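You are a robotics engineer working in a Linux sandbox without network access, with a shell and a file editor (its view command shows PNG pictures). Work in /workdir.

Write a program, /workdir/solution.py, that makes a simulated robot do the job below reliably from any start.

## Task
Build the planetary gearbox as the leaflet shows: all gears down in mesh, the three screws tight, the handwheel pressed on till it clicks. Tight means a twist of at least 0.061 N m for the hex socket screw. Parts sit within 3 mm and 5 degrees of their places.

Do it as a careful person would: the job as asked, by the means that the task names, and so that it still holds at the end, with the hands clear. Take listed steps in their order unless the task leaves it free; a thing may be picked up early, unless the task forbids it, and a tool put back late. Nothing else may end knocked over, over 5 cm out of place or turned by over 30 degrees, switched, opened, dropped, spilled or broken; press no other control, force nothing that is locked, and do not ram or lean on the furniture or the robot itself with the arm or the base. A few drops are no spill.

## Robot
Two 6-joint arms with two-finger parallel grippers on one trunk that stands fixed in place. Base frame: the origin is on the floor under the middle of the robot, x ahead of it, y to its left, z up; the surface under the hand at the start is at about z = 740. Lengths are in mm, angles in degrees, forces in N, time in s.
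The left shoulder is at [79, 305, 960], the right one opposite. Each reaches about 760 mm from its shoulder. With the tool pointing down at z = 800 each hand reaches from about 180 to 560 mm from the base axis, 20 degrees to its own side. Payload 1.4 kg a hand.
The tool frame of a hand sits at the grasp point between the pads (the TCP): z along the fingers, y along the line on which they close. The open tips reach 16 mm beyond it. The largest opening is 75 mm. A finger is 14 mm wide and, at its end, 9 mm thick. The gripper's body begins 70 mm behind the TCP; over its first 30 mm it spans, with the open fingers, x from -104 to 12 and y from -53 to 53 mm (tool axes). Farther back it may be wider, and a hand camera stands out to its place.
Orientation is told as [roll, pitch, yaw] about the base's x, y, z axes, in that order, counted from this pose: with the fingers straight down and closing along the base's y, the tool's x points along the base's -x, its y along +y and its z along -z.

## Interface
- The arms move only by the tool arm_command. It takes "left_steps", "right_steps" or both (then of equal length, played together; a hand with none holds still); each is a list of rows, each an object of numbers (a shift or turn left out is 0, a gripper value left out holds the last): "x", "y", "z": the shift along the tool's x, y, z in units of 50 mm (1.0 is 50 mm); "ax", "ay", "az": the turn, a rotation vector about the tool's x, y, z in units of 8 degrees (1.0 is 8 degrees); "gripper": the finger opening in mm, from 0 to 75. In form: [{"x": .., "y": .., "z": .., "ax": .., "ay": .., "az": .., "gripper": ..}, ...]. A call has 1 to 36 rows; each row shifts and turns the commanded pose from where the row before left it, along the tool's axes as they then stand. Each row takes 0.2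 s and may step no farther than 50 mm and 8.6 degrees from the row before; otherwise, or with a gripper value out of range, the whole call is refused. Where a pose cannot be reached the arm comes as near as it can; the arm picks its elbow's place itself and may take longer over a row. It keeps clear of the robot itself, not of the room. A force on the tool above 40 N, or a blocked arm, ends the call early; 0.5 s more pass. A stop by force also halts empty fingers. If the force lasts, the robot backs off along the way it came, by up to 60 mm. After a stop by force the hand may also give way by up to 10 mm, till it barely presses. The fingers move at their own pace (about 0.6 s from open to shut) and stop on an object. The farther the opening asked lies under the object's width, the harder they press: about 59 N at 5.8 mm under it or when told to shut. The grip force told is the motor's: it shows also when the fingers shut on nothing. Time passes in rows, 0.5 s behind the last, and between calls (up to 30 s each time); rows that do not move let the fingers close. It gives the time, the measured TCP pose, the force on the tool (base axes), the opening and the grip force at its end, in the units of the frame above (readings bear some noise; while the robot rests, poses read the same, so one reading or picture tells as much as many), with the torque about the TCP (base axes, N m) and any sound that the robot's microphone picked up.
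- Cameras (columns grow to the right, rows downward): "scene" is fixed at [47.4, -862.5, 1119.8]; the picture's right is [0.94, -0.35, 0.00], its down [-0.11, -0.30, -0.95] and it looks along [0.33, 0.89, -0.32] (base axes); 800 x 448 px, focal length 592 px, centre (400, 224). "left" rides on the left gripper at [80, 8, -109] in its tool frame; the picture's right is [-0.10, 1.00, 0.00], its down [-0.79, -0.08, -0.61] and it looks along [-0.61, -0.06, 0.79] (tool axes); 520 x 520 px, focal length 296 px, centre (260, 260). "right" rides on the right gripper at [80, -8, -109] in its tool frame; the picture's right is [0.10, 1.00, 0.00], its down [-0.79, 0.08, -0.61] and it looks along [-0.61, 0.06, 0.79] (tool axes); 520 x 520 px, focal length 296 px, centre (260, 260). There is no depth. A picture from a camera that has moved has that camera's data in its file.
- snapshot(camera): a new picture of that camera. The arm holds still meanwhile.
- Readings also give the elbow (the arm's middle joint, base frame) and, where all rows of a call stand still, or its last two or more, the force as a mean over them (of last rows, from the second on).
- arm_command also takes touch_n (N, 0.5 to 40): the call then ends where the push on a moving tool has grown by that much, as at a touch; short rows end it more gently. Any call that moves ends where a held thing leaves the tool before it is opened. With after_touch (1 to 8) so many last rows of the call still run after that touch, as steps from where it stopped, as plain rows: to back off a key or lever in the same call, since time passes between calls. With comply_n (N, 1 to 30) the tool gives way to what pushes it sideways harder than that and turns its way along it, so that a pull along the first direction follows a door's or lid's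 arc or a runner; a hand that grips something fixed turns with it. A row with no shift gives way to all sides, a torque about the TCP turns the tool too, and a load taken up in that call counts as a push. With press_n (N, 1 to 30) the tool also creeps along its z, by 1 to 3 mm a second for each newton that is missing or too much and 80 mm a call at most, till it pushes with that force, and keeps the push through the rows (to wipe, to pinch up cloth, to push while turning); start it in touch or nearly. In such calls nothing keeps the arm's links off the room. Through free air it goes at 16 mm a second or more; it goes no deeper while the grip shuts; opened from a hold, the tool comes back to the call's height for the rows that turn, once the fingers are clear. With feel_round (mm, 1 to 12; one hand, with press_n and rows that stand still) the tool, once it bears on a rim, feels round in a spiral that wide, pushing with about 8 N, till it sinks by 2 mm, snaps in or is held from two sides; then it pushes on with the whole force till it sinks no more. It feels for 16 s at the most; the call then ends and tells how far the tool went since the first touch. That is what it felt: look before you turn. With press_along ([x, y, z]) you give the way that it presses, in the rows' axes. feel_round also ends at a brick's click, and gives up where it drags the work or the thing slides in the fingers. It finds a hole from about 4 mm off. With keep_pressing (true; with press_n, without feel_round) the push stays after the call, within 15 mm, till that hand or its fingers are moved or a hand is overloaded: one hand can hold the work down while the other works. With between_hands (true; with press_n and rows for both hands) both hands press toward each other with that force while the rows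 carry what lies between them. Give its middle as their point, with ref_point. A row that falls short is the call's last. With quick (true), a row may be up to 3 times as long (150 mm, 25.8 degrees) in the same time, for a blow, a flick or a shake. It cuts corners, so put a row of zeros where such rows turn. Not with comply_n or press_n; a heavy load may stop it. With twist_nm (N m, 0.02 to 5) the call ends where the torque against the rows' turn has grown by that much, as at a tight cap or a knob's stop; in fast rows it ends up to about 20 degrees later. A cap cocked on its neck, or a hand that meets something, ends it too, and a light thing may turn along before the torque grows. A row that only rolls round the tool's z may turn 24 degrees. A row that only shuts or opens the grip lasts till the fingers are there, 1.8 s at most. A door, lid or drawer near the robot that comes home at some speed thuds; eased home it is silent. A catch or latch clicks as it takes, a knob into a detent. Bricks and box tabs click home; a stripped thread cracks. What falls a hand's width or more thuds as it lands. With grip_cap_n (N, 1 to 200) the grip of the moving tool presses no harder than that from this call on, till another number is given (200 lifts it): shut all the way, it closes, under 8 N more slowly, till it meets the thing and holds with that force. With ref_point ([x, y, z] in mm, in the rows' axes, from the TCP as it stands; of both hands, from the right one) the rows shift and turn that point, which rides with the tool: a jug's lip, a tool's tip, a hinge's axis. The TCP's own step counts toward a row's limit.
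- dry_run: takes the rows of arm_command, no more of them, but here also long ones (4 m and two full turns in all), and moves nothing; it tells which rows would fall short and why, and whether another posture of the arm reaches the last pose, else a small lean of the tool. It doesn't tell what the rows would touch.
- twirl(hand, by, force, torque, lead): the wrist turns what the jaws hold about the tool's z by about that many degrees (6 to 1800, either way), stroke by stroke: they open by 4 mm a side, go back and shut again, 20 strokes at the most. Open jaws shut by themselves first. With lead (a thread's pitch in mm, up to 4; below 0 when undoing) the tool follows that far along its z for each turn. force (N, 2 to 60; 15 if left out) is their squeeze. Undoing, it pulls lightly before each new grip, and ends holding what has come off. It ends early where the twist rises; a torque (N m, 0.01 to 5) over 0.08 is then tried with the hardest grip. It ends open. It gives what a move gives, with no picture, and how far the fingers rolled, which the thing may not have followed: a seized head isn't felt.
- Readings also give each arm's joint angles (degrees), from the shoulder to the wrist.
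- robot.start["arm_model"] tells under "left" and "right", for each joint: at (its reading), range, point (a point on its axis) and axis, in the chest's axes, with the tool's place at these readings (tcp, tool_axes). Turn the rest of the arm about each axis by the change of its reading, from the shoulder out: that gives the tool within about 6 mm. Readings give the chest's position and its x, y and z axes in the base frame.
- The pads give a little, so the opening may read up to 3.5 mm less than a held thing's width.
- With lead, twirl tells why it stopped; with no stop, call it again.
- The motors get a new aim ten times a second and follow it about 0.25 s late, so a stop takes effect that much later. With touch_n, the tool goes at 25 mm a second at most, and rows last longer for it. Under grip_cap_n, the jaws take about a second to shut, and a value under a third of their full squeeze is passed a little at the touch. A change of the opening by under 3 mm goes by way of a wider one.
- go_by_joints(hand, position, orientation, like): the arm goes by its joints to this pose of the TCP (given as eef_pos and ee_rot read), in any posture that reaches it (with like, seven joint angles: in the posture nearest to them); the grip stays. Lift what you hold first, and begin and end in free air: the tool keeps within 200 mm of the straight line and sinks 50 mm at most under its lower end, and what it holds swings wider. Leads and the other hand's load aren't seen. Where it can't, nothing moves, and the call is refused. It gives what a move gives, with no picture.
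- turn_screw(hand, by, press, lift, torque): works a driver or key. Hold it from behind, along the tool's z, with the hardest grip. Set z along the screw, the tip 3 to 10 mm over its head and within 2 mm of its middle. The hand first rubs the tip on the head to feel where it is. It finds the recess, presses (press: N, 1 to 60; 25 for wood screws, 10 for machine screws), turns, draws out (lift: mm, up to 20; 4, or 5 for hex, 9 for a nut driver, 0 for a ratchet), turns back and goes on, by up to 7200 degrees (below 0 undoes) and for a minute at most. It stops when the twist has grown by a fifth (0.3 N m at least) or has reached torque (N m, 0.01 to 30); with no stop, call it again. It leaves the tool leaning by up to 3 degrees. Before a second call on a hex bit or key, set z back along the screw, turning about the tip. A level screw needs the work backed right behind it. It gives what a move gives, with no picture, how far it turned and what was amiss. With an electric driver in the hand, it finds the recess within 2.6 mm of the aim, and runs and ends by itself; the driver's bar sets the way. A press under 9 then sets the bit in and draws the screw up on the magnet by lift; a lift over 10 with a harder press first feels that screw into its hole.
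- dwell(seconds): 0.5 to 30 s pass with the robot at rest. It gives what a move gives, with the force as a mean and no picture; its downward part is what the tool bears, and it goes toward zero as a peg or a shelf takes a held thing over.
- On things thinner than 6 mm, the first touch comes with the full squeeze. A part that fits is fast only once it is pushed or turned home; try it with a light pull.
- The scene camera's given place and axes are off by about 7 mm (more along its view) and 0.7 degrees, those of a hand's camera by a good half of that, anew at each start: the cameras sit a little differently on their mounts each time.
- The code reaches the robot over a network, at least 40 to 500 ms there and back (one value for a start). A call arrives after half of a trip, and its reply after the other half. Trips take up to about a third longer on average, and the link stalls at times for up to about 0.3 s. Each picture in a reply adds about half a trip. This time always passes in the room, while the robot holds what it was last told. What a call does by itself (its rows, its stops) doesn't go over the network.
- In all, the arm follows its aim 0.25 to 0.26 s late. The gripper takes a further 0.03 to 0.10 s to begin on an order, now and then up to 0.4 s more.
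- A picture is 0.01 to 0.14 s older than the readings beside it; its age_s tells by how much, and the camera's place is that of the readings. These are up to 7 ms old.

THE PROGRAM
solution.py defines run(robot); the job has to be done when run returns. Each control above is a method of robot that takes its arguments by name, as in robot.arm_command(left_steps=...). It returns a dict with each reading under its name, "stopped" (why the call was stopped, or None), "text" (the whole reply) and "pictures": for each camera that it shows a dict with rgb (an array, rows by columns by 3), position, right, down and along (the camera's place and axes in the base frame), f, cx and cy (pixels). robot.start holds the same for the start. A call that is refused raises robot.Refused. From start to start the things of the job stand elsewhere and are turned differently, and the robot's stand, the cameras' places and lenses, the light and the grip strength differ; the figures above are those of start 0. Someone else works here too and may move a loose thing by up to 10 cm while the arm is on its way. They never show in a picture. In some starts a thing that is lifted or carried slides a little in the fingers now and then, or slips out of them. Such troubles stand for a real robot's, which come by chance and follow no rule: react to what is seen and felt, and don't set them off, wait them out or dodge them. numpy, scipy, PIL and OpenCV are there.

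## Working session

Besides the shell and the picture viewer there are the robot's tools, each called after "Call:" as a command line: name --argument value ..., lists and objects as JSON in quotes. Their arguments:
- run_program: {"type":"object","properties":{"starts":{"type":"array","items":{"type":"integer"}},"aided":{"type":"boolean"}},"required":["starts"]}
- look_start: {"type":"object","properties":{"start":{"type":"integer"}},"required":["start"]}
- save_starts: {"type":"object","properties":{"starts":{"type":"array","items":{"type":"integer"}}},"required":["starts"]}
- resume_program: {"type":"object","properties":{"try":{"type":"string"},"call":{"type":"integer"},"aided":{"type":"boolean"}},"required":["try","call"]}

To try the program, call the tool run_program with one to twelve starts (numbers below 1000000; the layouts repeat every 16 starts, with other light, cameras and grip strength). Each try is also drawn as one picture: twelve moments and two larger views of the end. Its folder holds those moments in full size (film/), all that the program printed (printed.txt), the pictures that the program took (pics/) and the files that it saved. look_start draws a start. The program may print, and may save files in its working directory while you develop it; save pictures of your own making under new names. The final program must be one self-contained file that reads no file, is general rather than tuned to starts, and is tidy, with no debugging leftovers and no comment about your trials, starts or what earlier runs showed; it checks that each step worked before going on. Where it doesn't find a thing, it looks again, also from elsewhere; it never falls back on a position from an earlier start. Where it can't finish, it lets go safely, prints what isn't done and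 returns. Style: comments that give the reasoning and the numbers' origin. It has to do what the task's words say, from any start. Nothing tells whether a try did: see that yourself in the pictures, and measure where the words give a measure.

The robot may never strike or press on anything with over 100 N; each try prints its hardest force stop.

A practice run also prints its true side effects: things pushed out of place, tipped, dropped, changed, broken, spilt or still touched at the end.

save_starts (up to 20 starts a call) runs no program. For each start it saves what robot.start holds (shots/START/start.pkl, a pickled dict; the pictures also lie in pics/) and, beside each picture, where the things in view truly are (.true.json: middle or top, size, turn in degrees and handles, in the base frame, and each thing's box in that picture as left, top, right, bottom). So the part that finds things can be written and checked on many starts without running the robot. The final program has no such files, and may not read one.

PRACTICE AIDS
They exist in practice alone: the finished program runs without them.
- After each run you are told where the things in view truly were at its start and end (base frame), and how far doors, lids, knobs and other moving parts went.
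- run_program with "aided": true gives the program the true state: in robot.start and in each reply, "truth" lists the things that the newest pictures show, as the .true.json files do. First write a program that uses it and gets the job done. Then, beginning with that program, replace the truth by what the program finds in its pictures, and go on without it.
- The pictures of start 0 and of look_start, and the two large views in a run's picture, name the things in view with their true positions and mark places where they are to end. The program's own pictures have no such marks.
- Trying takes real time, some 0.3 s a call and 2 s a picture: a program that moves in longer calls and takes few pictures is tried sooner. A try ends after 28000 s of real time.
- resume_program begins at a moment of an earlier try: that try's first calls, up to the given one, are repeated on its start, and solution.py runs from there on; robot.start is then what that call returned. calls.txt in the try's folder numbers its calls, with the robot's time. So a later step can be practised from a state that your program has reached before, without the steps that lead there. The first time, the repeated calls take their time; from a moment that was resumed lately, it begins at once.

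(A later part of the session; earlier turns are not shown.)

```bash
cd /workdir; cat src/65_work.py | sed -n 1,330p
```

```text
# ---------------------------------------------------------------- the job
# Heights of a part's underside in the base's frame: at rest, where it has to find its seat's mouth,
# and where it first meets anything. They were read from the arm when parts touched there.
HEIGHTS = {
    BEARING: (10.7, 28.0, 28.0),        # on a collar; the post
    SUN: (10.7, 21.0, 21.0),            # on a collar; the pin
    PLANET: (10.9, 17.7, 28.0),         # on its bearing; that bearing's rim; the post
    RING: (10.0, 22.0, 25.0),           # on the disc; the planets' teeth
    KEEPER: (26.5, 28.0, 48.7),         # the posts sink 1.5 mm into it; the sun's shaft
    SCREW: (28.5, 34.5, 34.5),          # on the mouth of a post's thread; the keeper
    HANDWHEEL: (39.0, 48.7, 48.7),      # clicked home; the sun's shaft
}
KEEPER_TOP = HEIGHTS[KEEPER][0] + KEEPER.height
# Where a part is aimed from try to try (mm along the camera's view and across it).
SEARCH = [(0, 0), (-0.4, 0), (0, -0.4), (-0.8, 0), (0.7, 0), (0, 0.7), (-1.4, 0), (0, -0.8), (1.4, 0), (-2.1, 0), (0, 0)]
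TOOTH_SEARCH = (0, 0, 0, 0.25, 0, -0.25, 0.5, 0, 0.25, -0.25, 0.5, 0)       # shares of a pitch, after teeth met teeth
# An M5 screw goes 0.8 mm a turn, and its head of 5 mm starts 4 mm above the keeper: five turns.
PITCH, HEAD_HEIGHT, HEAD_GAP = 0.8, 5.0, 4.0
HEAD_GRIP = 2.0                 # the tips end this far under the felt top, which lies 0.6 mm too low
SCREW_OPENING, SCREW_SQUEEZE = 20.0, 3.0        # openings round the head; the second gives 30 to 50 N
TIGHT = 0.09                    # N m beyond the wrist's friction: the task's 0.061 with room for the reading's noise


class Job(Survey):
    mesh = 0.0                  # the turn, in the base's frame, at which a planet meshes
    posts = POST_ANGLES         # in the order in which they get their planets

    # ------------------------------------------------------------ moving parts

    def travel(self, hand, goal, opening=None):
        """Bring a hand to a pose over the bench, with the other one out of its way."""
        for other in self.hands:
            if other is not hand and flat(other.pose.p - self.parking(other).p) > 40:
                self.park(other)
        hand.trail = TRAIL_DOWN
        load = None if hand.thing is None else hand.thing.kind.hull(hand.hold.inverse())
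        way = clear_way(hand, self.room(hand.thing), goal, round(max(hand.opening, opening or 0)), load)
        hand.go(way[0], step=20)
        hand.go(way[1], step=35, grip=opening)
        hand.go(goal, step=20)

    def refind(self, hand, thing, reach, any_yaw=False):
        """Take a picture and correct a loose thing's pose, unless the key is in the way."""
        if self.room().hides((hand.pose @ hand.mount).p, thing.pose):
            return
        view = hand.look()
        hidden = self.dark_solids(thing) if thing.kind.tint is dark else [self.handle()]
        pose = thing.kind.fit(view, thing.pose, reach, hidden, any_yaw)
        if any_yaw and thing.kind.tint is dark:         # a screw may have fallen over
            kind, judged = judge_screw([view], pose, hidden, thing.kind)
            if kind is not thing.kind:
                thing.kind, pose = kind, kind.fit(view, judged, 2, hidden, any_yaw=False)
        if thing.kind is BEARING and self.room().on_board(pose.p) and not view.grazes(pose.p):
            pose, thing.askew = self.among_pegs(view, pose, hidden)
        note(" refind", thing.kind.name, pose.p - thing.pose.p, wrap(pose.yaw - thing.pose.yaw), pose.score, pose.share, view.grazes(thing.pose.p))
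        snap(view, "find", thing.kind, pose)
        found = pose.score > 0.55 and pose.share > 0.3
        if view.grazes(thing.pose.p):           # it only tells how far aside the thing lies
            aside = polar(1, heading(thing.pose.p - view.camera.p) + 90)
            thing.pose = thing.pose.moved(found * aside * (aside @ (pose.p - thing.pose.p)))
        elif found:
            thing.pose = nearest_alike(thing.kind, pose, thing.pose.yaw)
        else:
            raise Trouble(f"the {thing.kind.name} is not where it was")

    def among_pegs(self, view, pose, hidden):
        """A bearing on the board lies flat, sits on a peg or leans on one. Tells its pose, and whether it leans."""
        mask = view.free_of(hidden + [BEARING.hull(pose, 1)]).astype(np.float32)
        board = BOARD.match(view, view.tinted(dark), mask, self.board, 5, 1.0, [-1, 0, 1])
        if board.score > 0.45:
            self.board = board
        peg = min(self.board.at([[*peg, 0] for peg in PEGS]), key=lambda peg: flat(peg - pose.p))
        top = view.locate(view.project(pose.at([0, 0, BEARING.height])), TABLE + PEG_SHOULDER + BEARING.height)
        note(" pegs", flat(pose.p - peg), flat(top - peg), board.score)
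        if flat(top - peg) < 6:
            if pose.p[2] < TABLE + BOARD_TOP + 3:
                pose.p = top - UP * BEARING.height
        elif flat(pose.p - peg) < 20:
            # With one edge on the peg's shoulder it leans by 20 degrees, which lifts its middle by 3.5 mm.
            leaning = BEARING.fit(view, pose.moved(UP * 3.5, polar(20, heading(peg - pose.p) - 90)), 5, hidden)
            note(" leaning", leaning.score, pose.score)
            if leaning.score > pose.score:
                leaning.p, leaning.R = np.append(leaning.at([0, 0, BEARING.middle])[:2], pose.p[2]), pose.R
                return leaning, True
        return pose, False

    def pick(self, hand, thing, lean, way):
        """Take a loose part; False if it turns out to lie otherwise than the grasp needs."""
        kind, grip, hold = thing.kind, GRIPS[thing.kind], holding(thing.kind, way, lean)
        over, tips = (thing.pose @ hold).moved(UP * HOVER), tips_height(kind, lean)
        footing, steep = self.room().footing(over, grip.opening), lean > BUILDING_LEAN
        lookout = viewpoint(hand, self.room(), thing.pose, over, grip.opening, 40 * steep)
        self.travel(hand, lookout, grip.opening)
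        # From low down, a screw does not show how it lies.
        self.refind(hand, thing, 15, any_yaw=not steep or kind.tint is not dark)
        if thing.kind is not kind:
            return False
        eye = (hand.pose @ hand.mount).p
        if np.linalg.norm(lookout.p - over.p) + abs(wrap(lookout.yaw - over.yaw)) > 1:
            self.travel(hand, (thing.pose @ hold).moved(UP * HOVER))
        above = thing.pose.p[2] - TABLE - footing
        # An arm sags as it reaches across, and it is stiffer the nearer it works to its shoulder.
        sag = max(0.02 * hand.side * (over.p[1] - self.base.p[1]), 0)
        beyond = 5 + flat(over.p - shoulder(hand.side)) / 80
        for doubt in (6, 9, 12):
            # The open tips touch the ground beside the part: that tells its height better than any picture.
            touch = (thing.pose @ hold).moved(-UP * (above + tips))
            hand.descend(touch, beyond, height=HOVER - 5)
            error = hand.pose.p[2] - touch.p[2]
            note(" touch", hand.pose.p - touch.p, turn_vector(hand.pose.R @ touch.R.T), hand.force, beyond, sag)
            if error < sag + doubt:             # higher up, they have met something else
                sight = thing.pose.p - eye
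                thing.pose = thing.pose.moved(sight * error / sight[2])
            self.refind(hand, thing, 6 + lean / 7)
            if 4.5 - beyond < error < sag + doubt:      # lower down, they may have met nothing
                break
        else:
            raise Trouble("the fingers do not reach the ground beside the " + kind.name)
        for _ in range(3):
            off = rz(-hand.pose.yaw) @ (hand.pose.p - (thing.pose @ hold).p)
            note(" at grasp", off)
            if abs(off[0]) < 2 and abs(off[1]) < min(grip.width / 6, 2.5) and abs(off[2]) < 2.2 + tips * (tips < 2):
                break
            hand.descend(thing.pose @ hold, height=30)
        if hand.touching:
            hand.ease()
        hand.set_grip(0)
        note(" shut", hand.opening, hand.reply[hand.name + "_finger_force"], ((thing.pose @ hold).inverse() @ hand.pose).p)
        hand.thing, hand.hold, hand.first_hold = thing, thing.pose.inverse() @ hand.pose, None
        self.see_held(hand.look(), 8)
        self.draw_clear(hand)
        hand.rise(35)
        return True

    def draw_clear(self, hand):
        """A standing screw topples at a touch, so a part beside one is drawn away before it is lifted."""
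        thing = hand.thing
        rim = thing.pose.at([[*point, 1.0] for layer in thing.kind.layers for point in along_line(layer[2][0], 4)])
        if all(min(map(flat, rim - other.pose.p)) > 10 for other in self.loose if other.kind is SCREW and other is not thing):
            return
        room = self.room(thing)
        shift = max(circle(8, 0, 16), key=lambda shift: room.gaps(rim + shift).min())
        note(" draw clear", shift, room.gaps(rim).min(), room.gaps(rim + shift).min())
        hand.follow([hand.pose.moved(shift * share) for share in np.linspace(0.2, 1, 5)], 0)

    def see_held(self, view, reach=6):
        """Correct the held part's place in the fingers."""
        hand = view.hand
        kind, before = hand.thing.kind, view.tool @ hand.hold.inverse()
        if not hand.holds():
            raise Trouble(f"the {kind.name} is not in the fingers")
        pose = kind.fit(view, before, reach, [self.handle()], any_yaw=False)
        snap(view, "held", kind, pose)
        note(" held", (view.tool.inverse() @ pose).p, rz(-view.tool.yaw - 180) @ (pose.p - before.p), wrap(pose.yaw - before.yaw), pose.score, pose.share, hand.opening)
        if pose.score < 0.55 or pose.share < 0.3 or view.grazes(before.p):
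            return
        if hand.first_hold is not None:
            # A part that seems to have come toward the camera has slid down: it lies farther along the line of sight.
            first = view.tool @ hand.first_hold.inverse()
            sight = pose.at([0, 0, kind.middle]) - view.camera.p
            sight /= -sight[2]
            pose = pose.moved(sight * (pose.p[2] - first.p[2]))
            slid = (first.p - pose.p)[:2] @ sight[:2] / (flat(sight) ** 2 + 0.03)
            note("  SLID", slid) if slid > 1.8 else 0
            pose = pose.moved(sight * slid * (slid > 1.8))
        hand.hold = pose.inverse() @ view.tool
        hand.first_hold = hand.first_hold or hand.hold

    def let_go(self, hand):
        hand.ease()
        hand.set_grip(GRIPS[hand.thing.kind].width + 7)
        hand.thing = hand.hold = None
        hand.rise(50)

    def put_down(self, hand, taker=None):
        """Set the held part on a free place of the bench; taker is the grasp that is to take it from there."""
        thing = hand.thing
        spot = self.free_spot(thing, hand, taker)
        self.travel(hand, (spot @ hand.hold).moved(UP * 35))
        self.see_held(hand.look())
        hand.descend(spot @ hand.hold, beyond=7)
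        note(" put down", spot.p, hand.part.p - spot.p, hand.force)
        thing.pose, thing.askew = Pose([*hand.part.p[:2], TABLE], rz(hand.part.yaw)), False
        self.let_go(hand)
        if thing.kind is LYING:         # it may have rolled
            self.refind(hand, thing, 15, any_yaw=True)

    # ------------------------------------------------------------ planning

    def seats(self, kind):
        """Where a part of this kind may go next, in the base's frame; gears are turned so that they mesh."""
        # The ring turns 18/48 as far as a planet; a planet's tooth on its post's line meets a gap of the ring.
        axes = rz({PLANET: self.mesh, RING: self.mesh * 18 / 48}.get(kind, 0))
        rest = HEIGHTS[kind][0]
        places = [UP * rest] if kind.count == 1 else [polar(POST_CIRCLE, angle, rest) for angle in self.posts]
        free = [Pose(place, axes) for place in places if all(flat(thing.pose.p - place) > 10 for thing in self.placed(kind))]
        return free[:1] if kind is PLANET else free

    def order_posts(self):
        """Neighbouring planets leave the fingers little room, so the post where that matters most is served first."""
        def as_last(angle):
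            room, rest = self.room(), HEIGHTS[PLANET][0]
            for other in (angle - 120, angle + 120):
                room.add_part(PLANET, self.base @ Pose(polar(POST_CIRCLE, other, rest)))
            seat = self.base @ Pose(polar(POST_CIRCLE, angle, rest), rz(self.mesh))
            grasps = [((lean / 10) ** 2, (hand, holding(PLANET, 0, lean))) for hand, lean in product(self.hands, LEANS[:5])]
            return cheapest(grasps, lambda grasp: best_place(grasp[0], room, PLANET, [seat], grasp[1], seat.p[2])[0])[0]
        self.posts = sorted(POST_ANGLES, key=as_last, reverse=True)
        note("posts", self.posts, [as_last(angle) for angle in self.posts])

    def best_seat(self, hand, room, kind, hold):
        if kind is LYING:
            kind, hold = SCREW, STOOD_UP.inverse() @ hold
        seats = [self.base @ seat for seat in self.seats(kind)]
        floor = KEEPER_TOP + 1 if kind is SCREW else HEIGHTS[kind][0]       # what is lower cannot be in the way
        return best_place(hand, room, kind, seats, hold, self.base.p[2] + floor)

    def free_spot(self, thing, giver, taker):
        """A bare place among the parts where one hand can set a thing down and a given grasp take it again."""
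        kind, room = thing.kind, self.room(thing)
        hand, lean, way = taker or (giver, 0, GRIPS[kind].ways[0])
        grid = np.array([[x, y, TABLE] for x in range(220, 560, 15) for y in range(-450, 450, 15)])
        gaps = room.gaps(grid + UP, filled=True) - kind.radius
        bare = self.bench.bare(grid[:, None] + np.vstack([circle(kind.radius + 8, 0, 12), [[0, 0, 0]]])).mean(1)
        inside = np.array([cv2.pointPolygonTest(self.area, (float(x), float(y)), True) for x, y, _ in grid])
        reaches = [np.linalg.norm((grid - shoulder(arm.side))[:, :2], axis=1) for arm in (giver, hand)]
        rough = (4 * ramp(gaps, 45, 5) ** 2 + 3 * (1 - bare) + 3 * ramp(inside, 0, -40) + ramp(grid[:, 0], 280, 220)
                 + 2 * ramp(reaches[0], 380, 520) + 3 * ramp(reaches[1], 380, 500)
                 + np.linalg.norm(grid - self.base.p, axis=1) / 400)
        rough[(gaps < 5) | (inside < -40) | (bare < 0.4)] = np.inf
        options = []
        while rough.min() < np.inf and len(options) < 150:
            best = int(np.argmin(rough))
            options += [(rough[best], Pose(grid[best], rz(yaw))) for yaw in np.arange(0, kind.period or 1, 30)]
            rough[np.linalg.norm(grid - grid[best], axis=1) < 40] = np.inf

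        def cost_of(spot):
            cost = best_place(giver, room, kind, [spot], giver.hold)[0]
            return cost if cost == np.inf else cost + best_pick(hand, room, Thing(kind, spot), lean, way)[0]
        spot = cheapest(options, cost_of)[1]
        if spot is None:
            raise Trouble(f"there is no room to set the {kind.name} down")
        return best_place(giver, room, kind, [spot], giver.hold)[1]

    def plan(self, thing, relays):
        """The grasp (hand, lean, way) to take a part with, and the one that takes it over, if any.

        Where no grasp suits both its place and its seat, it is first set down where one does.
        """
        kind, room = thing.kind, self.room(thing)
        grasps = list(product(self.hands, LEANS, GRIPS[kind].ways))
        if kind is LYING:
            fitting = [(((lean - 45) / 4) ** 2, (hand, lean, way)) for hand, lean, way in grasps if lean >= LYING_LEAN and not way]
        else:
            fitting = [((lean / 10) ** 2, (hand, lean, way)) for hand, lean, way in grasps if abs(lean) <= BUILDING_LEAN]

        @lru_cache(maxsize=None)
        def placing(hand, lean, way):
            return self.best_seat(hand, room, kind, holding(kind, way, lean))[0]

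        @lru_cache(maxsize=None)
        def picking(hand, lean, way):
            return best_pick(hand, room, thing, lean, way)
        onto, taker = cheapest(fitting, lambda grasp: placing(*grasp))
        if taker is None:
            raise Trouble(f"no hand reaches the seat of the {kind.name}")
        direct, grasp = cheapest(fitting, lambda grasp: picking(*grasp)[0] + placing(*grasp))
        lift, giver = cheapest([((grasp[1] / 25) ** 2, grasp) for grasp in grasps], lambda grasp: picking(*grasp)[0])
        if giver is None:
            raise Trouble(f"no hand can take the {kind.name}")
        relay = direct > lift + onto + 3 * (1 + relays)
        grasp = giver if relay else grasp
        note("==", kind.name, thing.pose.p, "relay" if relay else "direct", grasp[0].name, grasp[1], picking(*grasp)[0], onto, direct, lift, "t", max(hand.reply["time_s"] for hand in self.hands))
        thing.pose = picking(*grasp)[1]
        return grasp, taker if relay else None

    def fetch(self, thing):
        """Take a loose part so that it can be built in; tells the hand."""
        for relays in range(5):
            (hand, lean, way), taker = self.plan(thing, relays)
            self.failed_picks.append(thing.pose.p)
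            picked = self.pick(hand, thing, lean, way)
            self.failed_picks.pop()
            if picked and taker is None and not thing.askew:
                return hand
            if picked:
                self.put_down(hand, taker)
        raise Trouble(f"the {thing.kind.name} could not be brought to its seat")

    # ------------------------------------------------------------ building

    def sighted(self, view, thing, reach):
        """A built part's pose as this view shows it, in the base's frame."""
        pose = self.base @ thing.pose
        hidden = view.hand.load(view.tool)
        for other in self.built:
            place = self.base @ other.pose
            if other is not thing and other.kind is not BEARING and thing.kind in (SUN, PLANET) and (
                    other.kind is RING or flat(place.p - view.camera.p) < flat(pose.p - view.camera.p)):
                hidden = hidden + other.kind.solids(place)
        seen = thing.kind.fit(view, pose, reach, hidden)
        local = self.base.inverse() @ seen
        local.score, local.share = seen.score, seen.share
        snap(view, "after", thing.kind, seen) if reach > 3 else 0
        note(" built" if reach > 3 else "   gear", thing.kind.name, rz(self.base.yaw - view.tool.yaw - 180) @ (local.p - thing.pose.p), wrap(local.yaw - thing.pose.yaw, thing.kind.period or 1), seen.score, seen.share)
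        return local

    def see_gears(self, view):
        """Note how the teeth stand. The gears turn together, so each one that shows tells it for all."""
        total = 0.02 * polar(1, self.mesh * 18)         # a tooth's pitch counts as a full turn here
        for gear in [] if self.placed(RING) else self.placed(SUN) + self.placed(PLANET):
            seen = self.sighted(view, gear, 1.5)
            # A planet turns 12/18 as far as the sun, the other way; a tooth of the sun meets its gap.
            mesh = seen.yaw if gear.kind is PLANET else 10 - seen.yaw * 12 / 18
            total = total + polar(seen.share ** 3 * (seen.score > 0.75), mesh * 18)
            note("     mesh", wrap(mesh, 20))
        self.mesh = heading(total) / 18

    def approach(self, hand):
        """Carry the held part over its seat, which is told in the base's frame."""
        kind = hand.thing.kind
        for _ in range(3):
            seat = self.best_seat(hand, self.room(hand.thing), kind, hand.hold)[1]
            if seat is None:
                raise Trouble(f"the hand does not reach the seat of the {kind.name}")
            seat, before = self.base.inverse() @ seat, self.base
            self.travel(hand, (self.base @ Pose([*seat.p[:2], HEIGHTS[kind][2] + 36], seat.R)) @ hand.hold)
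            view = hand.look()
```

```bash
cd /workdir; cat src/65_work.py | sed -n 330,640p
```

```text
            view = hand.look()
            self.see_held(view)
            if not self.see_base(view, 6):
                hand.go(within_reach(hand, hand.pose.moved(UP * 70)), rest=2)
                if not self.find_base([view, hand.look()]):
                    raise Trouble("the base is not where it was")
            elif flat(self.base.p - before.p) < 12:
                self.see_gears(view)
                return seat
        raise Trouble("the base does not stay in its place")

    def insert(self, hand):
        """Lower the held part onto a seat, and tell that seat."""
        kind, seat, aside = hand.thing.kind, self.approach(hand), np.zeros(3)
        rest, entry, first = HEIGHTS[kind]
        down, clashes, entered = rest + np.clip((entry - rest) / 2, 2.5, 5), 0, 0
        # A planet that comes down too near the sun lands on it, so it is better off a little too far out.
        outward, away = seat.p * [1, 1, 0] / POST_CIRCLE * (kind is PLANET), 0.4

        def tool(height):
            meshed = nearest_alike(kind, self.seats(kind)[0], seat.yaw) @ Pose([0, 0, 0], rz(TOOTH_SEARCH[clashes] * kind.period))
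            return self.base @ Pose([*seat.p[:2], height], meshed.R) @ hand.hold

        def part():
            return self.base.inverse() @ hand.part

        def check(held):
            view = hand.look()
            if held:
                self.see_held(view)
            snap(view, "tried", kind, hand.part) if not held else 0
            self.see_base(view, 3)
            self.see_gears(view)
        # A trial run stops just short of the work: it shows how the joints trail there.
        hand.descend(tool(first + (9 if kind is SCREW else 4)))
        check(True)
        note(" @ trial", where(self, hand, seat), hand.trail)
        hand.heard = ""
        for along, across in SEARCH:
            # Planets seem about 0.5 mm nearer to the camera than they are.
            dither = rz(hand.pose.yaw + 180) @ [along / 2 - 0.5 if kind is PLANET else along, across, 0] + self.base.R @ outward * away
            hand.descend(tool(entry).moved(aside + dither), beyond=5, height=30 + first - entry)
            note(" @ in", where(self, hand, seat), hand.force, "aside", rz(-hand.pose.yaw - 180) @ aside, along, across, away)
            miss = self.base.R @ (part().p - seat.p) * [1, 1, 0] - dither
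            aside = shortened(aside - shortened(miss, 2.0) / 2, 2.5)
            for _ in range(2):
                height = part().p[2]
                hand.press(max(height - rest, 0) if height < entry - 3 else 1, PUSH)
                note(" @ on", where(self, hand, seat), hand.force)
                if not rest + 1.5 < part().p[2] < min(entry - 3, height - 1):
                    break
            if entry == first and 0.5 < part().p[2] - first < 8:
                # Nothing stands that high: the part hangs lower than was thought, along the camera's line of sight.
                sight = hand.part.p - (hand.pose @ hand.mount).p
                hand.hold = hand.first_hold = hand.part.moved(sight * (first - 0.5 - part().p[2]) / sight[2]).inverse() @ hand.pose
                note(" @ lower", where(self, hand, seat))
            if part().p[2] > rest + 2 and (kind in (PLANET, RING) or part().p[2] < entry - 2):
                # Teeth that stand on teeth, and a part that sticks in its fit, come free when it is rocked.
                swing = 120 / max(kind.radius, 20)
                hand.swivel(hand.part.p, swing * np.array([0.5, 1, 0.5, 0, -0.5, -1, -0.5, 0]), PUSH)
                hand.press(max(part().p[2] - rest, 0) if part().p[2] < entry - 2 else 1, PUSH)
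                note(" @ rocked", where(self, hand, seat), hand.force)
            if kind is HANDWHEEL and part().p[2] < entry - 3 and not hand.heard:
                hand.press(2, 2.5 * PUSH)
            # A gear that gets into its seat again and again, but not down, is held up by the fingers.
            entered += kind in (PLANET, RING) and part().p[2] < entry - 2.2
            if hand.heard if kind is HANDWHEEL else part().p[2] < down or entered > 2:
                return Pose(seat.p, rz(part().yaw) if kind is not KEEPER else seat.R)
            level, height = self.base.p[2], part().p[2]
            check(kind is not SCREW)        # the dark hole would pass for the screw's tip
            self.base = self.base.moved(UP * (level - self.base.p[2]))      # the arm bends while it pushes
            note(" @ down", where(self, hand, seat), hand.force)
            clashes += kind in (PLANET, RING) and height > 20.5
            if height > entry + 1.2:
                away = away + 1.0 if away < 3 else 0.0
            elif height > entry - 2.2:
                away = max(away - 0.7, -0.6)
        raise Trouble(f"the {kind.name} did not go down")

    def insert_lying(self, hand):
        """A screw that was taken lying goes in with the hand leaning the other way.

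        It would swivel between the pads under a push, so it is only lowered; and it is only let go when
        the camera, which now looks along it, shows the white keeper all round its head.
        """
        screw = hand.thing
        screw.kind, hand.hold, hand.first_hold = SCREW, STOOD_UP.inverse() @ hand.hold, None
        try:
            seat, aside = self.approach(hand), np.zeros(3)
            for height in (9, -3, -3, -3, -3, -3):
                goal = self.base @ Pose([*seat.p[:2], KEEPER_TOP + height], seat.R)
                hand.descend(goal.moved(aside) @ hand.hold, beyond=1.5 * (height < 0), height=30)
                miss = (hand.part.p - goal.p) * [1, 1, 0]
                view = hand.look()
                self.see_held(view)
                self.see_base(view, 3)
                place = self.base.inverse().at(hand.part.p)
                around = hand.part.at([0, 0, SCREW.height]) + np.outer([-7, -6, 6, 7], polar(1, hand.pose.yaw))
                light = sample(view.tinted(white), view.project(around)) / wood_level(view)
                note(" @ lowered", where(self, hand, seat), hand.force, light, truly(self, hand))
                if height < 0 and light.min() < 0.25:
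                    raise Trouble("the screw has swivelled in the fingers")
                if place[2] < KEEPER_TOP - 2.5 and flat(place - seat.p) < 1.2:
                    return seat
                aside = shortened(aside - 0.6 * miss * (height < 0), 2.5)
            raise Trouble("the screw did not go down")
        except Trouble:
            screw.kind, hand.hold, hand.first_hold = LYING, STOOD_UP @ hand.hold, None
            raise

    def add(self, kind):
        things = [thing for thing in self.loose if thing.kind is kind or (thing.kind, kind) == (LYING, SCREW)]
        if not things:
            raise Trouble(f"a {kind.name} was not found")
        if kind is PLANET and not self.placed(PLANET):
            self.order_posts()
        # A lying screw needs the most room, so it gets the first choice of a hole.
        thing = min(things, key=lambda thing: (self.failures_at(thing), thing.kind is not LYING, flat(thing.pose.p - self.base.p)))
        hand = self.fetch(thing)
        thing.pose = self.insert_lying(hand) if thing.kind is LYING else self.insert(hand)
        self.loose.remove(thing)
        self.built.append(thing)
        self.let_go(hand)
        for _ in range(3):
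            view = hand.look()
            self.see_base(view)
            self.see_gears(view)
            seen = self.sighted(view, thing, 6)
            if seen.score > 0.45 and flat(seen.p - thing.pose.p) < 4.5:
                return
            hand.rise(25)
        self.built.remove(thing)
        raise Trouble(f"the {kind.name} does not show on its seat")

    # ------------------------------------------------------------ the screws

    def strokes(self, screw):
        """The hand, lean and yaws (clockwise) of the longest stroke round a screw."""
        room, place = self.room(screw), self.base.at([*screw.pose.p[:2], KEEPER_TOP - 8])
        options = []
        for hand, lean in product(self.hands, (0, 7, -7, 14, -14)):
            yaws = hand.outward(place) + np.arange(105, -106, -7.0)
            tools = [Pose(place) @ holding(SCREW, yaw, lean) for yaw in yaws]
            free = [min(hand.spare(tool, PUSH), hand.spare(tool.moved(UP * 35))) > 4
                    and room.clearance(tool, (8, SCREW_OPENING), self.base.p[2] + KEEPER_TOP + 1) > 2 for tool in tools]
            for good, run in groupby(zip(yaws, free), lambda pair: pair[1]):
                run = [yaw for yaw, _ in run]
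                if good and len(run) > 3:           # a leaning finger grips less of the head
                    worth = np.log(len(run) - 1) - (lean / 11) ** 2 - flat(place - shoulder(hand.side)) / 2000
                    options.append((worth, hand, lean, run))
        if not options:
            raise Trouble("no hand can turn a screw")
        return max(options, key=lambda option: option[0])[1:]

    def come_to_head(self, hand, screw, hold, z, beyond=0.0):
        """Bring the fingertips to height z over a screw; tells how far off they are, by a new picture."""
        def goal():
            return Pose([*self.base.at(screw.pose.p + UP * 10)[:2], z - GRIPS[SCREW].tips]) @ hold
        hand.descend(goal(), beyond, height=26)
        view = hand.look()
        snap(view, "head", SCREW, self.base @ Pose([*screw.pose.p[:2], KEEPER_TOP - 10]))
        if not self.see_base(view, 5) and not self.find_base([view]):
            raise Trouble("the base is not where it was")
        note("  regrip" if not beyond else "  felt", rz(-hand.pose.yaw - 180) @ (hand.pose.p - goal().p), z + hand.pose.p[2] - goal().p[2] - self.base.p[2] - KEEPER_TOP, self.base.yaw, hand.force, "t", hand.reply["time_s"])
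        return hand.pose.p - goal().p

    def feel_head(self, hand, screw, hold, z):
        """The height of a screw's top, felt with shut fingers near height z; pictures tell it less well."""
        hand.rise(z + TIP + 12 - hand.pose.p[2])
        hand.set_grip(0)
        for _ in range(4):
            off = self.come_to_head(hand, screw, hold, z, beyond=6)
            z += off[2] if flat(off) < 2.5 else 0
            if flat(off) < 2.5 and off[2] > -2.5:
                hand.rise(12)
                hand.set_grip(SCREW_OPENING)
                return z
        raise Trouble("a screw's head was not felt")

    def take_head(self, hand, screw, hold, z, lowest):
        """Shut the fingers on a screw's head, with their tips at about height z."""
        for _ in range(8):
            off = self.come_to_head(hand, screw, hold, z)
            if flat(off) < 1.8 and lowest - z < off[2] < 0.7:
                hand.set_grip(SCREW_SQUEEZE)
                if hand.opening > 5:
                    return
                hand.set_grip(SCREW_OPENING)
        raise Trouble("the fingers did not get hold of a screw's head")

    def tighten(self, screw):
        """Drive a screw in with the fingers, stroke by stroke, until its head is down and it resists three times.

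        The robot's own twirl lets these soft arms wander off the head, so each stroke starts from a
        fresh, checked grip. The pads slip at about twice the twist asked for, which spares the thread.
        """
        hand, lean, yaws = self.strokes(screw)
        hold, resisted = holding(SCREW, yaws[0], lean), 0
        note("== tighten", hand.name, lean, len(yaws) * 7, "t", hand.reply["time_s"])
        self.travel(hand, Pose(self.base.at([*screw.pose.p[:2], KEEPER_TOP + 25])) @ hold, 0)
        gap = max(HEAD_GAP - screw.turned * PITCH / 360, 0)
        top = self.feel_head(hand, screw, hold, self.base.p[2] + KEEPER_TOP + HEAD_HEIGHT + gap)
        if top < self.base.p[2] + KEEPER_TOP + 2.2:
            self.built.remove(screw)
            raise Trouble("a screw is not in its hole")
        home = top - gap
        for _ in range(30 + int(2500 / (yaws[0] - yaws[-1]))):
            # The tips must stay off the keeper, or the screw would pull them onto it and seem tight.
            self.take_head(hand, screw, hold, top - HEAD_GRIP - min(top - home, 1) / 2, home - HEAD_GRIP - 1)
            free = (top - home) * 360 / PITCH - 60          # degrees that it should still turn easily
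            fast = free > 60 and not resisted
            angles = np.arange(0, min(yaws[0] - yaws[-1], free if fast else 105) + 1, 7 if fast else 3)[1:]
            centre, before = self.base.at(screw.pose.p), hand.pose.yaw
            hand.swivel(centre, [0], PUSH)
            stopped = hand.swivel(centre, -angles, PUSH, twist_nm=TIGHT * (2 if fast else 1))["stopped"]
            angle = (before - hand.pose.yaw + 20) % 360 - 20
            note("   stroke", screw.turned, angle, angles[-1], "STOP" if stopped else "", hand.twist, hand.opening, hand.reply[hand.name + "_finger_force"])
            screw.turned += angle
            top = max(top - angle * PITCH / 360, home)
            resisted = resisted + 1 if stopped and hand.opening > 5 else 0
            hand.ease()
            hand.set_grip(SCREW_OPENING)
            if resisted > 2:
                top, resisted = self.feel_head(hand, screw, hold, top), 0
                note("  head", top - home)
                if top < home + 1 and screw.turned > HEAD_GAP * 360 / PITCH:
                    screw.tight = True
                    hand.rise(30)
                    return
                top = max(top, home)
        raise Trouble("a screw did not get tight")

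    # ------------------------------------------------------------ the whole

    def make_safe(self):
        """Set down what is held, and take both hands away."""
        for hand in self.hands:
            if hand.thing is not None and hand.holds():
                hand.rise(45)
                self.put_down(hand)
            elif hand.pose.p[2] < 830:
                hand.set_grip(min(hand.opening + 8, 75))
                hand.rise(45)
            hand.thing = hand.hold = None
        for hand in self.hands:
            self.park(hand)

    def persist(self, step):
        """Do a step; when it fails, start it over from a new look at the bench."""
        for failures in range(6):
            try:
                if failures:
                    self.make_safe()
                    self.look_again(closer=failures > 1)
                return step()
            except Trouble as trouble:
                print(f"A step failed: {trouble}.")
                note("!! trouble", trouble)
        raise Trouble("one step failed six times")

    def advance(self):
        """The next step in the leaflet's order: bearings, sun, planets, ring, keeper, screws, handwheel."""
        kind = next(kind for kind in PARTS if len(self.placed(kind)) < kind.count)
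        slack = [screw for screw in self.placed(SCREW) if not screw.tight]
        # All three screws go in before one is turned: they keep the keeper on its posts.
        if slack and kind is HANDWHEEL:
            self.tighten(slack[0])
        else:
            self.add(kind)

    def build(self):
        self.survey()
        self.persist(self.take_stock)
        for _ in range(24):             # 16 steps, and some that may have to be done again
            if self.undone():
                self.persist(self.advance)

    def withdraw(self):
        """Leave the bench with empty hands; a part for which no free place is found is set down where it hangs."""
        for _ in range(3):
            try:
                return self.make_safe()
            except Trouble as trouble:
                print(f"Clearing the hands failed: {trouble}.")
            for hand in self.hands:
                with suppress(Trouble):
                    if hand.thing is not None and hand.holds():
                        hand.press(hand.part.p[2] - TABLE, 0)
                        self.let_go(hand)

    def undone(self):
        missing = [(kind.count - len(self.placed(kind)), kind.name) for kind in PARTS]
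        slack = sum(not screw.tight for screw in self.placed(SCREW))
        return [f"{count} x {name} to put in" for count, name in missing if count] + [f"{slack} x screw to tighten"] * (slack > 0)


def run(robot):
    cv2.setNumThreads(1)            # the pictures are small; more threads only cost processor time
    job = Job(robot)
    try:
        job.build()
    except Trouble as trouble:
        print(f"Giving up: {trouble}.")
    job.withdraw()
    print("Not done: " + ", ".join(job.undone()) if job.undone() else "The gearbox is built.")
```

```bash
cd /workdir; cat src/10_head.py src/40_hand.py
```

```text
"""Build the planetary gearbox with two soft arms and their hand cameras."""
from contextlib import suppress
from functools import lru_cache
from itertools import groupby, product

import cv2
import numpy as np
from scipy.ndimage import map_coordinates
from scipy.optimize import least_squares
from scipy.spatial.transform import Rotation

TABLE = 740.0                   # height of the bench, from the robot's description
UP = np.array([0.0, 0.0, 1.0])
TIP = 16.0                      # the fingertips lie this far beyond the TCP


class Trouble(Exception):
    """A step did not work; the text says which."""


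# ---------------------------------------------------------------- geometry

def about(axis, degrees):
    """Rotation matrix about x, y or z (0, 1, 2); for an array of angles, one matrix each."""
    c, s = np.cos(np.radians(degrees)), np.sin(np.radians(degrees))
    i, j = (axis + 1) % 3, (axis + 2) % 3
    R = np.zeros(np.shape(degrees) + (3, 3))
    R[..., axis, axis], R[..., i, i], R[..., j, j], R[..., i, j], R[..., j, i] = 1, c, c, -s, s
    return R


def rx(degrees):
    return about(0, degrees)


def ry(degrees):
    return about(1, degrees)


def rz(degrees):
    return about(2, degrees)


def turn(vector):
    """Rotation matrix of a rotation vector in degrees."""
    return cv2.Rodrigues(np.radians(np.asarray(vector, float)))[0]


def turn_vector(matrix):
    return Rotation.from_matrix(matrix).as_rotvec(degrees=True)


DOWN = np.diag([-1.0, 1.0, -1.0])       # tool axes at roll = pitch = yaw = 0


def tool_axes(yaw, lean=0.0):
    """Tool axes with a level closing line; a lean above 0 points the fingers away from the camera."""
    return rz(yaw) @ ry(-lean) @ DOWN


def wrap(angle, period=360.0):
    return (angle + period / 2) % period - period / 2


def heading(vector):
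    return np.degrees(np.arctan2(vector[1], vector[0]))


def polar(radius, angle, z=0.0):
    angle = np.radians(angle)
    return np.stack(np.broadcast_arrays(radius * np.cos(angle), radius * np.sin(angle), z), -1)


def circle(radius, z=0.0, count=48):
    return polar(radius, np.arange(count) * 360.0 / count, z)


def flat(vector):
    """Length of the level part of a vector."""
    return float(np.hypot(vector[0], vector[1]))


def shortened(shift, most):
    return shift * min(1.0, most / max(flat(shift), 1e-6))


def slant(axes):
    """Degrees by which a part's own z is off the vertical."""
    return float(np.degrees(np.arccos(np.clip(axes[2, 2], -1, 1))))


class Pose:
    """Place and axes (columns) of a tool, a camera or a part."""

    def __init__(self, place, axes=np.eye(3)):
        self.p = np.array(place, float)
        self.R = np.array(axes, float)

    def __matmul__(self, other):
        return Pose(self.at(other.p), self.R @ other.R)

    def at(self, points):
        return np.asarray(points, float) @ self.R.T + self.p

    def inverse(self):
        return Pose(-self.R.T @ self.p, self.R.T)

    def moved(self, shift, rotation=(0, 0, 0)):
        """Shifted, and turned about its own origin; both along the outer axes."""
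        return Pose(self.p + shift, turn(rotation) @ self.R)

    @property
    def yaw(self):
        return heading(self.R[:, 0])


# -------------------------------------------------------------- kinematics
# Link lengths taken from robot.start["arm_model"]; they give the read pose within 0.2 mm.
SHOULDER_OUT, UPPER_ARM, FOREARM, FOREARM_SIDE, WRIST = 20.2, 264.0, 245.0, 60.0, 73.8
TCP_FROM_WRIST = np.array([44.1, 0.0, 166.6])
# The joints' ranges; the elbow is kept from stretching fully, where it has no hold on the reach.
LOWEST = np.array([-148.0, -88.0, 24.0, -88.0, 2.0, -118.0])
HIGHEST = np.array([173.0, 118.0, 175.0, 88.0, 178.0, 118.0])


def shoulder(side):
    """Where the first axis passes the shoulder's height; side is 1 for right, -1 for left."""
    return np.array([60.0, -300.0 * side, 960.0])


def forward(q, side):
    """The tool's pose at these joint angles; rows of angles give rows of places and axes."""
    q = np.transpose(q)
    R = rz(side * q[0])
    p = shoulder(side) + R @ [SHOULDER_OUT, 0, 0]
    for angle, link in ((q[1], [0, 0, UPPER_ARM]), (q[2], [-FOREARM_SIDE, 0, FOREARM]), (q[3], [0, 0, WRIST])):
        R = R @ ry(angle)
        p = p + R @ link
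    R = R @ rx(side * (q[4] - 90)) @ rz(side * q[5])
    return Pose(p + R @ TCP_FROM_WRIST, R)


def inverse(pose, side):
    """Elbow-up joint angles for a tool pose, or None beyond reach."""
    wrist = pose.p - pose.R @ TCP_FROM_WRIST - shoulder(side)
    swing = heading(wrist)
    wrist, rest = rz(-swing) @ wrist, rz(-swing) @ pose.R
    pitch = np.degrees(np.arctan2(rest[0, 2], rest[2, 2])) % 360
    rest = ry(-pitch) @ rest
    sway = np.degrees(np.arctan2(-rest[1, 2], rest[2, 2]))
    roll = heading((rx(-sway) @ rest)[:, 0])
    x, _, z = wrist - [SHOULDER_OUT, 0, 0] - ry(pitch) @ [0, 0, WRIST]
    forearm = np.hypot(FOREARM, FOREARM_SIDE)
    cosine = (x * x + z * z - UPPER_ARM ** 2 - forearm ** 2) / (2 * UPPER_ARM * forearm)
    if abs(cosine) > 1:
        return None
    bend = np.arccos(cosine)
    upper = np.degrees(np.arctan2(x, z) - np.arctan2(forearm * np.sin(bend), UPPER_ARM + forearm * cosine))
    elbow = np.degrees(bend + np.arctan2(FOREARM_SIDE, FOREARM))
    return np.array([side * swing, upper, elbow, pitch - upper - elbow, 90 + side * sway, side * roll])


def leeway(q):
    """Degrees left to the nearest end of a joint's range."""
    return -90.0 if q is None else float(min(np.min(q - LOWEST), np.min(HIGHEST - q)))


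# ---------------------------------------------------------------- the arms
# Friction makes each joint stop short of its command (degrees, measured from the readings).
TRAIL_DOWN = np.array([0.35, 0.65, 0.35, -0.35, 0.0, 0.0])       # on a straight way down
TRAIL_UP = np.array([0.0, -0.8, -0.85, 0.6, 0.0, 0.0])
FRICTION = np.array([0.35, 0.72, 0.6, 0.47, 0.4, 0.4])           # half the difference between the two
SAG = np.array([0.0, -0.07, -0.25, 0.12, 0.0, 0.0])              # their mean
SWING_BACK = 1.0                # the first joint comes from this far aside, so that it always trails the same way
SWING_PLAY = 0.17               # its gear's play to either side, which the readings do not show
PUSH = 4.0                      # N; enough to seat a part, and to keep the loose base from sliding
STIFFNESS = np.array([40.0, 40.0, 40.0, 10.0, 10.0, 10.0])      # N m per radian, from pressing on the bench
# The robot keeps the corners of the gripper's body and of its camera ahead of these x (found by dry runs).
BODY_CORNERS = np.array([[x, y, z] for x in (12, -104) for y in (-53, 53) for z in (-70, -100)] + [[96, 0, -122]], float)
BODY_LIMITS = np.array([174.0] * 8 + [112.0])
STAND_FRONT, STAND_TOP = 172.0, 879.0       # lower down, the stand reaches farther out toward the camera


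class Hand:
    """One arm. Poses given to and by it are true ones: the readings, corrected by the calibration."""

    def __init__(self, robot, name):
        self.robot, self.name = robot, name
        self.side = 1 if name == "right" else -1
        self.offsets, self.mount = np.zeros(6), camera_mount(self.side)
        self.fingers, self.sightings = None, []
        self.gains = np.ones(3, np.float32)     # they take out its camera's colour cast
        self.thing = self.hold = None       # the part that it holds, and the tool's pose in that part's frame
        self.first_hold = None              # that pose as the first picture showed it
        self.q, self.play, self.heard = None, 0.0, ""
        self.read(robot.start)
        self.aim = self.q.copy()            # the commanded joint angles
        self.trail = TRAIL_DOWN             # how far they lay beyond the readings after the last way down
        self.touching = False

    def read(self, reply):
        self.reply = reply
        axes = Rotation.from_euler("xyz", reply[self.name + "_ee_rot"], degrees=True).as_matrix() @ DOWN
        q = inverse(Pose(reply[self.name + "_eef_pos"], axes), self.side)
        if q is None:
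            q = np.delete(reply[self.name + "_joint angles"], 2)
        if self.q is not None:
            self.play = np.clip(q[0] - self.q[0], -SWING_PLAY, SWING_PLAY)
        q[0] -= self.play
        self.q = q
        self.opening = reply[self.name + "_opening"]
        self.force = np.array(reply[self.name + "_force"])
        self.heard += str(reply.get("heard") or "")
        note("  heard", reply["heard"]) if reply.get("heard") else 0
        return reply

    def true_pose(self, q):
        return forward(q + self.offsets, self.side)

    @property
    def pose(self):
        return self.true_pose(self.q)

    @property
    def part(self):
        """The pose of the held part."""
        return self.pose @ self.hold.inverse()

    def load(self, tool):
        """Solids that cover the held part, if any, with the tool at this pose."""
        return [] if self.thing is None else self.thing.kind.solids(tool @ self.hold.inverse(), 1)

    def holds(self):
        """Whether the part is still there; the pads give by up to 3.5 mm."""
        return self.opening > GRIPS[self.thing.kind].width - 4.5

    def joints(self, pose):
        """The readings at which the tool truly has this pose, or None."""
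        q = inverse(pose, self.side)
        return None if q is None else q - self.offsets

    def spare(self, pose, push=0.0):
        """How far a pose is from being out of reach: degrees of a joint, or half the mm to the robot's stand.

        The robot judges the commanded pose, which lies well beyond the true one while the hand pushes down.
        """
        q = self.joints(pose)
        if q is None:
            return -90.0
        pushing = push and pose.p[0] < 330
        corners = forward(q + TRAIL_DOWN + self.thrust(q, push) if pushing else q, self.side).at(BODY_CORNERS)
        gaps = [*(corners[:, 0] - BODY_LIMITS), max(corners[-1, 0] - STAND_FRONT, corners[-1, 2] - STAND_TOP)]
        return min(leeway(q), float(min(gaps)) / 2)

    def outward(self, place):
        """The yaw at which the camera lies between this place and the arm's first axis."""
        return heading(place - shoulder(self.side))

    def look(self):
        return View(self, self.robot.snapshot(camera=self.name)["pictures"][self.name])

    def send(self, aims, grip=None, **options):
        """Command these joint angles one row each, in as many calls as it takes."""
        for first in range(0, len(aims), 36):
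            rows, before, last = [], self.aim, forward(self.aim, self.side)
            for aim in aims[first:first + 36]:
                pose = forward(aim, self.side)
                shift, turned = last.R.T @ (pose.p - last.p) / 50, turn_vector(last.R.T @ pose.R) / 8
                rows.append(dict(zip(("x", "y", "z", "ax", "ay", "az"), map(float, [*shift, *turned]))))
                if grip is not None:
                    rows[-1]["gripper"] = float(grip)
                last, self.aim = pose, np.array(aim)
            try:
                reply = self.read(self.robot.arm_command(**{self.name + "_steps": rows}, **options))
            except self.robot.Refused as refusal:
                self.aim = before
                raise Trouble(f"the robot refused a move ({refusal})") from refusal
            if reply["stopped"] or "short" in reply["text"]:
                self.aim = self.q.copy()        # the robot has set its commanded pose to the measured one
                note("  cut", reply["stopped"], [line[:200] for line in reply["text"].split("\n") if "short" in line]) if not (reply["stopped"] and "twist_nm" in options) else 0
                if reply["stopped"] and "twist_nm" not in options:
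                    raise Trouble(reply["stopped"])
                break
        return reply

    def jump(self, aim):
        """Command joint angles outright; rows only add to the last command, so their errors pile up."""
        pose = forward(aim, self.side)
        angles = Rotation.from_matrix(pose.R @ DOWN).as_euler("xyz", degrees=True)
        try:
            self.read(self.robot.go_by_joints(hand=self.name, position=pose.p.tolist(), orientation=angles.tolist(),
                                              like=np.insert(aim, 2, 0).tolist()))
            self.aim = np.array(aim)
        except self.robot.Refused:
            note("jump refused", aim)
            self.send(self.rows_to(self.aim, aim, 15.0))

    def rows_to(self, start, goal, step):
        """Joint angles on the way from one set to another, at most step mm and 8 degrees apart."""
        a, b = forward(start, self.side), forward(goal, self.side)
        way = [forward(start + (goal - start) * share, self.side) for share in np.linspace(0, 1, 9)]
        length = 8 * max(np.linalg.norm(u.p - v.p) for u, v in zip(way, way[1:]))
        angle = 8 * max(np.linalg.norm(turn_vector(u.R.T @ v.R)) for u, v in zip(way, way[1:]))
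        count = int(np.ceil(max(length / step, angle / 8, 1)))
        aims = []
        for share in np.arange(1, count + 1) / count:
            q = start + (goal - start) * share
            pose = forward(q, self.side)
            # Joint space never leaves the reach; short ways are made straight, long ones level.
            straight = a.p + (b.p - a.p) * share
            place = straight if flat(b.p - a.p) < 60 else np.append(pose.p[:2], straight[2])
            better = inverse(Pose(place, pose.R), self.side)
            aims.append(better if leeway(better) > 0 else q)
        return aims

    def go(self, *poses, step=30.0, grip=None, rest=1):
        """Move through these poses; friction leaves the tool up to about 8 mm short."""
        aims = [self.aim]
        for pose in poses:
            goal = self.joints(pose)
            if leeway(goal) < -2:
                raise Trouble("a place is out of reach")
            aims += self.rows_to(aims[-1], np.clip(goal, LOWEST, HIGHEST), step)
        return self.send(aims[1:] + [aims[-1]] * rest, grip)

    def set_grip(self, opening, **options):
        return self.send([self.aim], opening, **options)

    def toward(self, q, place):
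        """Joint angles like q, but with the TCP at this place; the last two joints and the pitch are kept."""
        ways = np.array([[0, 0, 0, 0, 0, 0], [1, 0, 0, 0, 0, 0], [0, 1, 0, -1, 0, 0], [0, 0, 1, -1, 0, 0]], float)
        for _ in range(5):
            places = self.true_pose(q + 0.01 * ways).p
            slopes = (places[1:] - places[0]).T * 100
            q = q + np.clip(np.linalg.lstsq(slopes, place - places[0], rcond=0.02)[0], -15, 15) @ ways[1:]
        return q

    def lifted(self, q, height):
        return self.toward(q, self.true_pose(q).p + UP * height)

    def descend(self, goal, beyond=0.0, height=32.0):
        """Come straight down to a pose, and go on beyond it unless something is in the way.

        The joints stick and slip in short moves. Only on a long, steady way down do they trail by the
        same amount each time, so each correction is made by going up and coming down again.
        """
        wanted = self.joints(goal)
        if leeway(wanted) < 0:
            raise Trouble("a place is out of reach")
        if self.touching or self.pose.p[2] < goal.p[2] + 5:
            self.rise(goal.p[2] + height / 2 - self.pose.p[2])
        aim = self.lifted(wanted, height) - [SWING_BACK, 0, 0, 0, 0, 0]
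        for joint in (4, 5):
            error = wanted[joint] - self.q[joint]
            aim[joint] = wanted[joint] + np.sign(error) * FRICTION[joint] if abs(error) > 0.4 else self.q[joint]
        self.jump(aim)
        # What the wrist's last joints still lack is made up for by the others.
        wanted[4:] = self.q[4:]
        wanted = self.toward(wanted, goal.p)
        heights = np.linspace(height, -beyond, 1 + int(np.ceil((height + beyond) / 3.5)))[1:]
        aims = [self.lifted(wanted, z) + self.trail for z in heights]
        self.send(aims + aims[-1:])
        self.touching = beyond > 0
        if not self.touching and self.pose.p[2] < goal.p[2] + 4:
            self.trail = self.trail + 0.6 * (self.aim - self.q - self.trail) * [1, 1, 1, 1, 0, 0]
            self.trail = TRAIL_DOWN + np.clip(self.trail - TRAIL_DOWN, -0.6, 0.6)

    def thrust(self, q, force):
        """How far the command must lie beyond these joint angles to push straight down with this force."""
        levers = (self.true_pose(q).p[2] - self.true_pose(q + 0.01 * np.eye(6)).p[:, 2]) / np.radians(0.01) / 1000
        return np.degrees(force * levers / STIFFNESS)

    def press(self, depth, force):
        """Go on straight down by this depth from where the tool stands, and push there."""
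        wanted = self.lifted(self.q, -depth)
        aims = self.rows_to(self.aim, wanted + self.trail + self.thrust(wanted, force), 4.0)
        self.touching = True
        return self.send(aims + aims[-1:])

    def follow(self, poses, push, **options):
        """Move through close poses with each joint's friction made up for, and push down meanwhile."""
        aims, last = [self.aim], self.q
        for pose in poses:
            q = self.joints(pose)
            if q is None:
                raise Trouble("a place is out of reach")
            lead = FRICTION * np.clip((q - last) / 0.15, -1, 1)
            aims += self.rows_to(aims[-1], q + SAG + lead + self.thrust(q, push), 20.0)
            last = q
        self.touching = True
        return self.send(aims[1:], **options)

    def swivel(self, centre, angles, push, **options):
        """Turn the tool about the upright through a point, by each of these angles from where it stands."""
        hold = Pose(centre).inverse() @ self.pose
        return self.follow([Pose(centre, rz(angle)) @ hold for angle in angles], push, **options)

    def rise(self, height, step=10.0, grip=None):
        """Go straight up from where the tool stands."""
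        level = self.q + TRAIL_UP + [self.play, 0, 0, 0, 0, 0]
        aims = self.rows_to(self.aim, level, 15.0)
        self.touching = False
        return self.send(aims + self.rows_to(level, self.lifted(level, max(height, 1)), step), grip)

    @property
    def twist(self):
        """The torque (N m) with which the work resists a clockwise turn; the wrist's friction is in it."""
        return float(self.reply[self.name + "_moment"][2])

    def ease(self):
        """Take the push off, without moving."""
        aim = self.q + 0.5 * self.trail
        return self.send(self.rows_to(self.aim, aim, 10.0))
```

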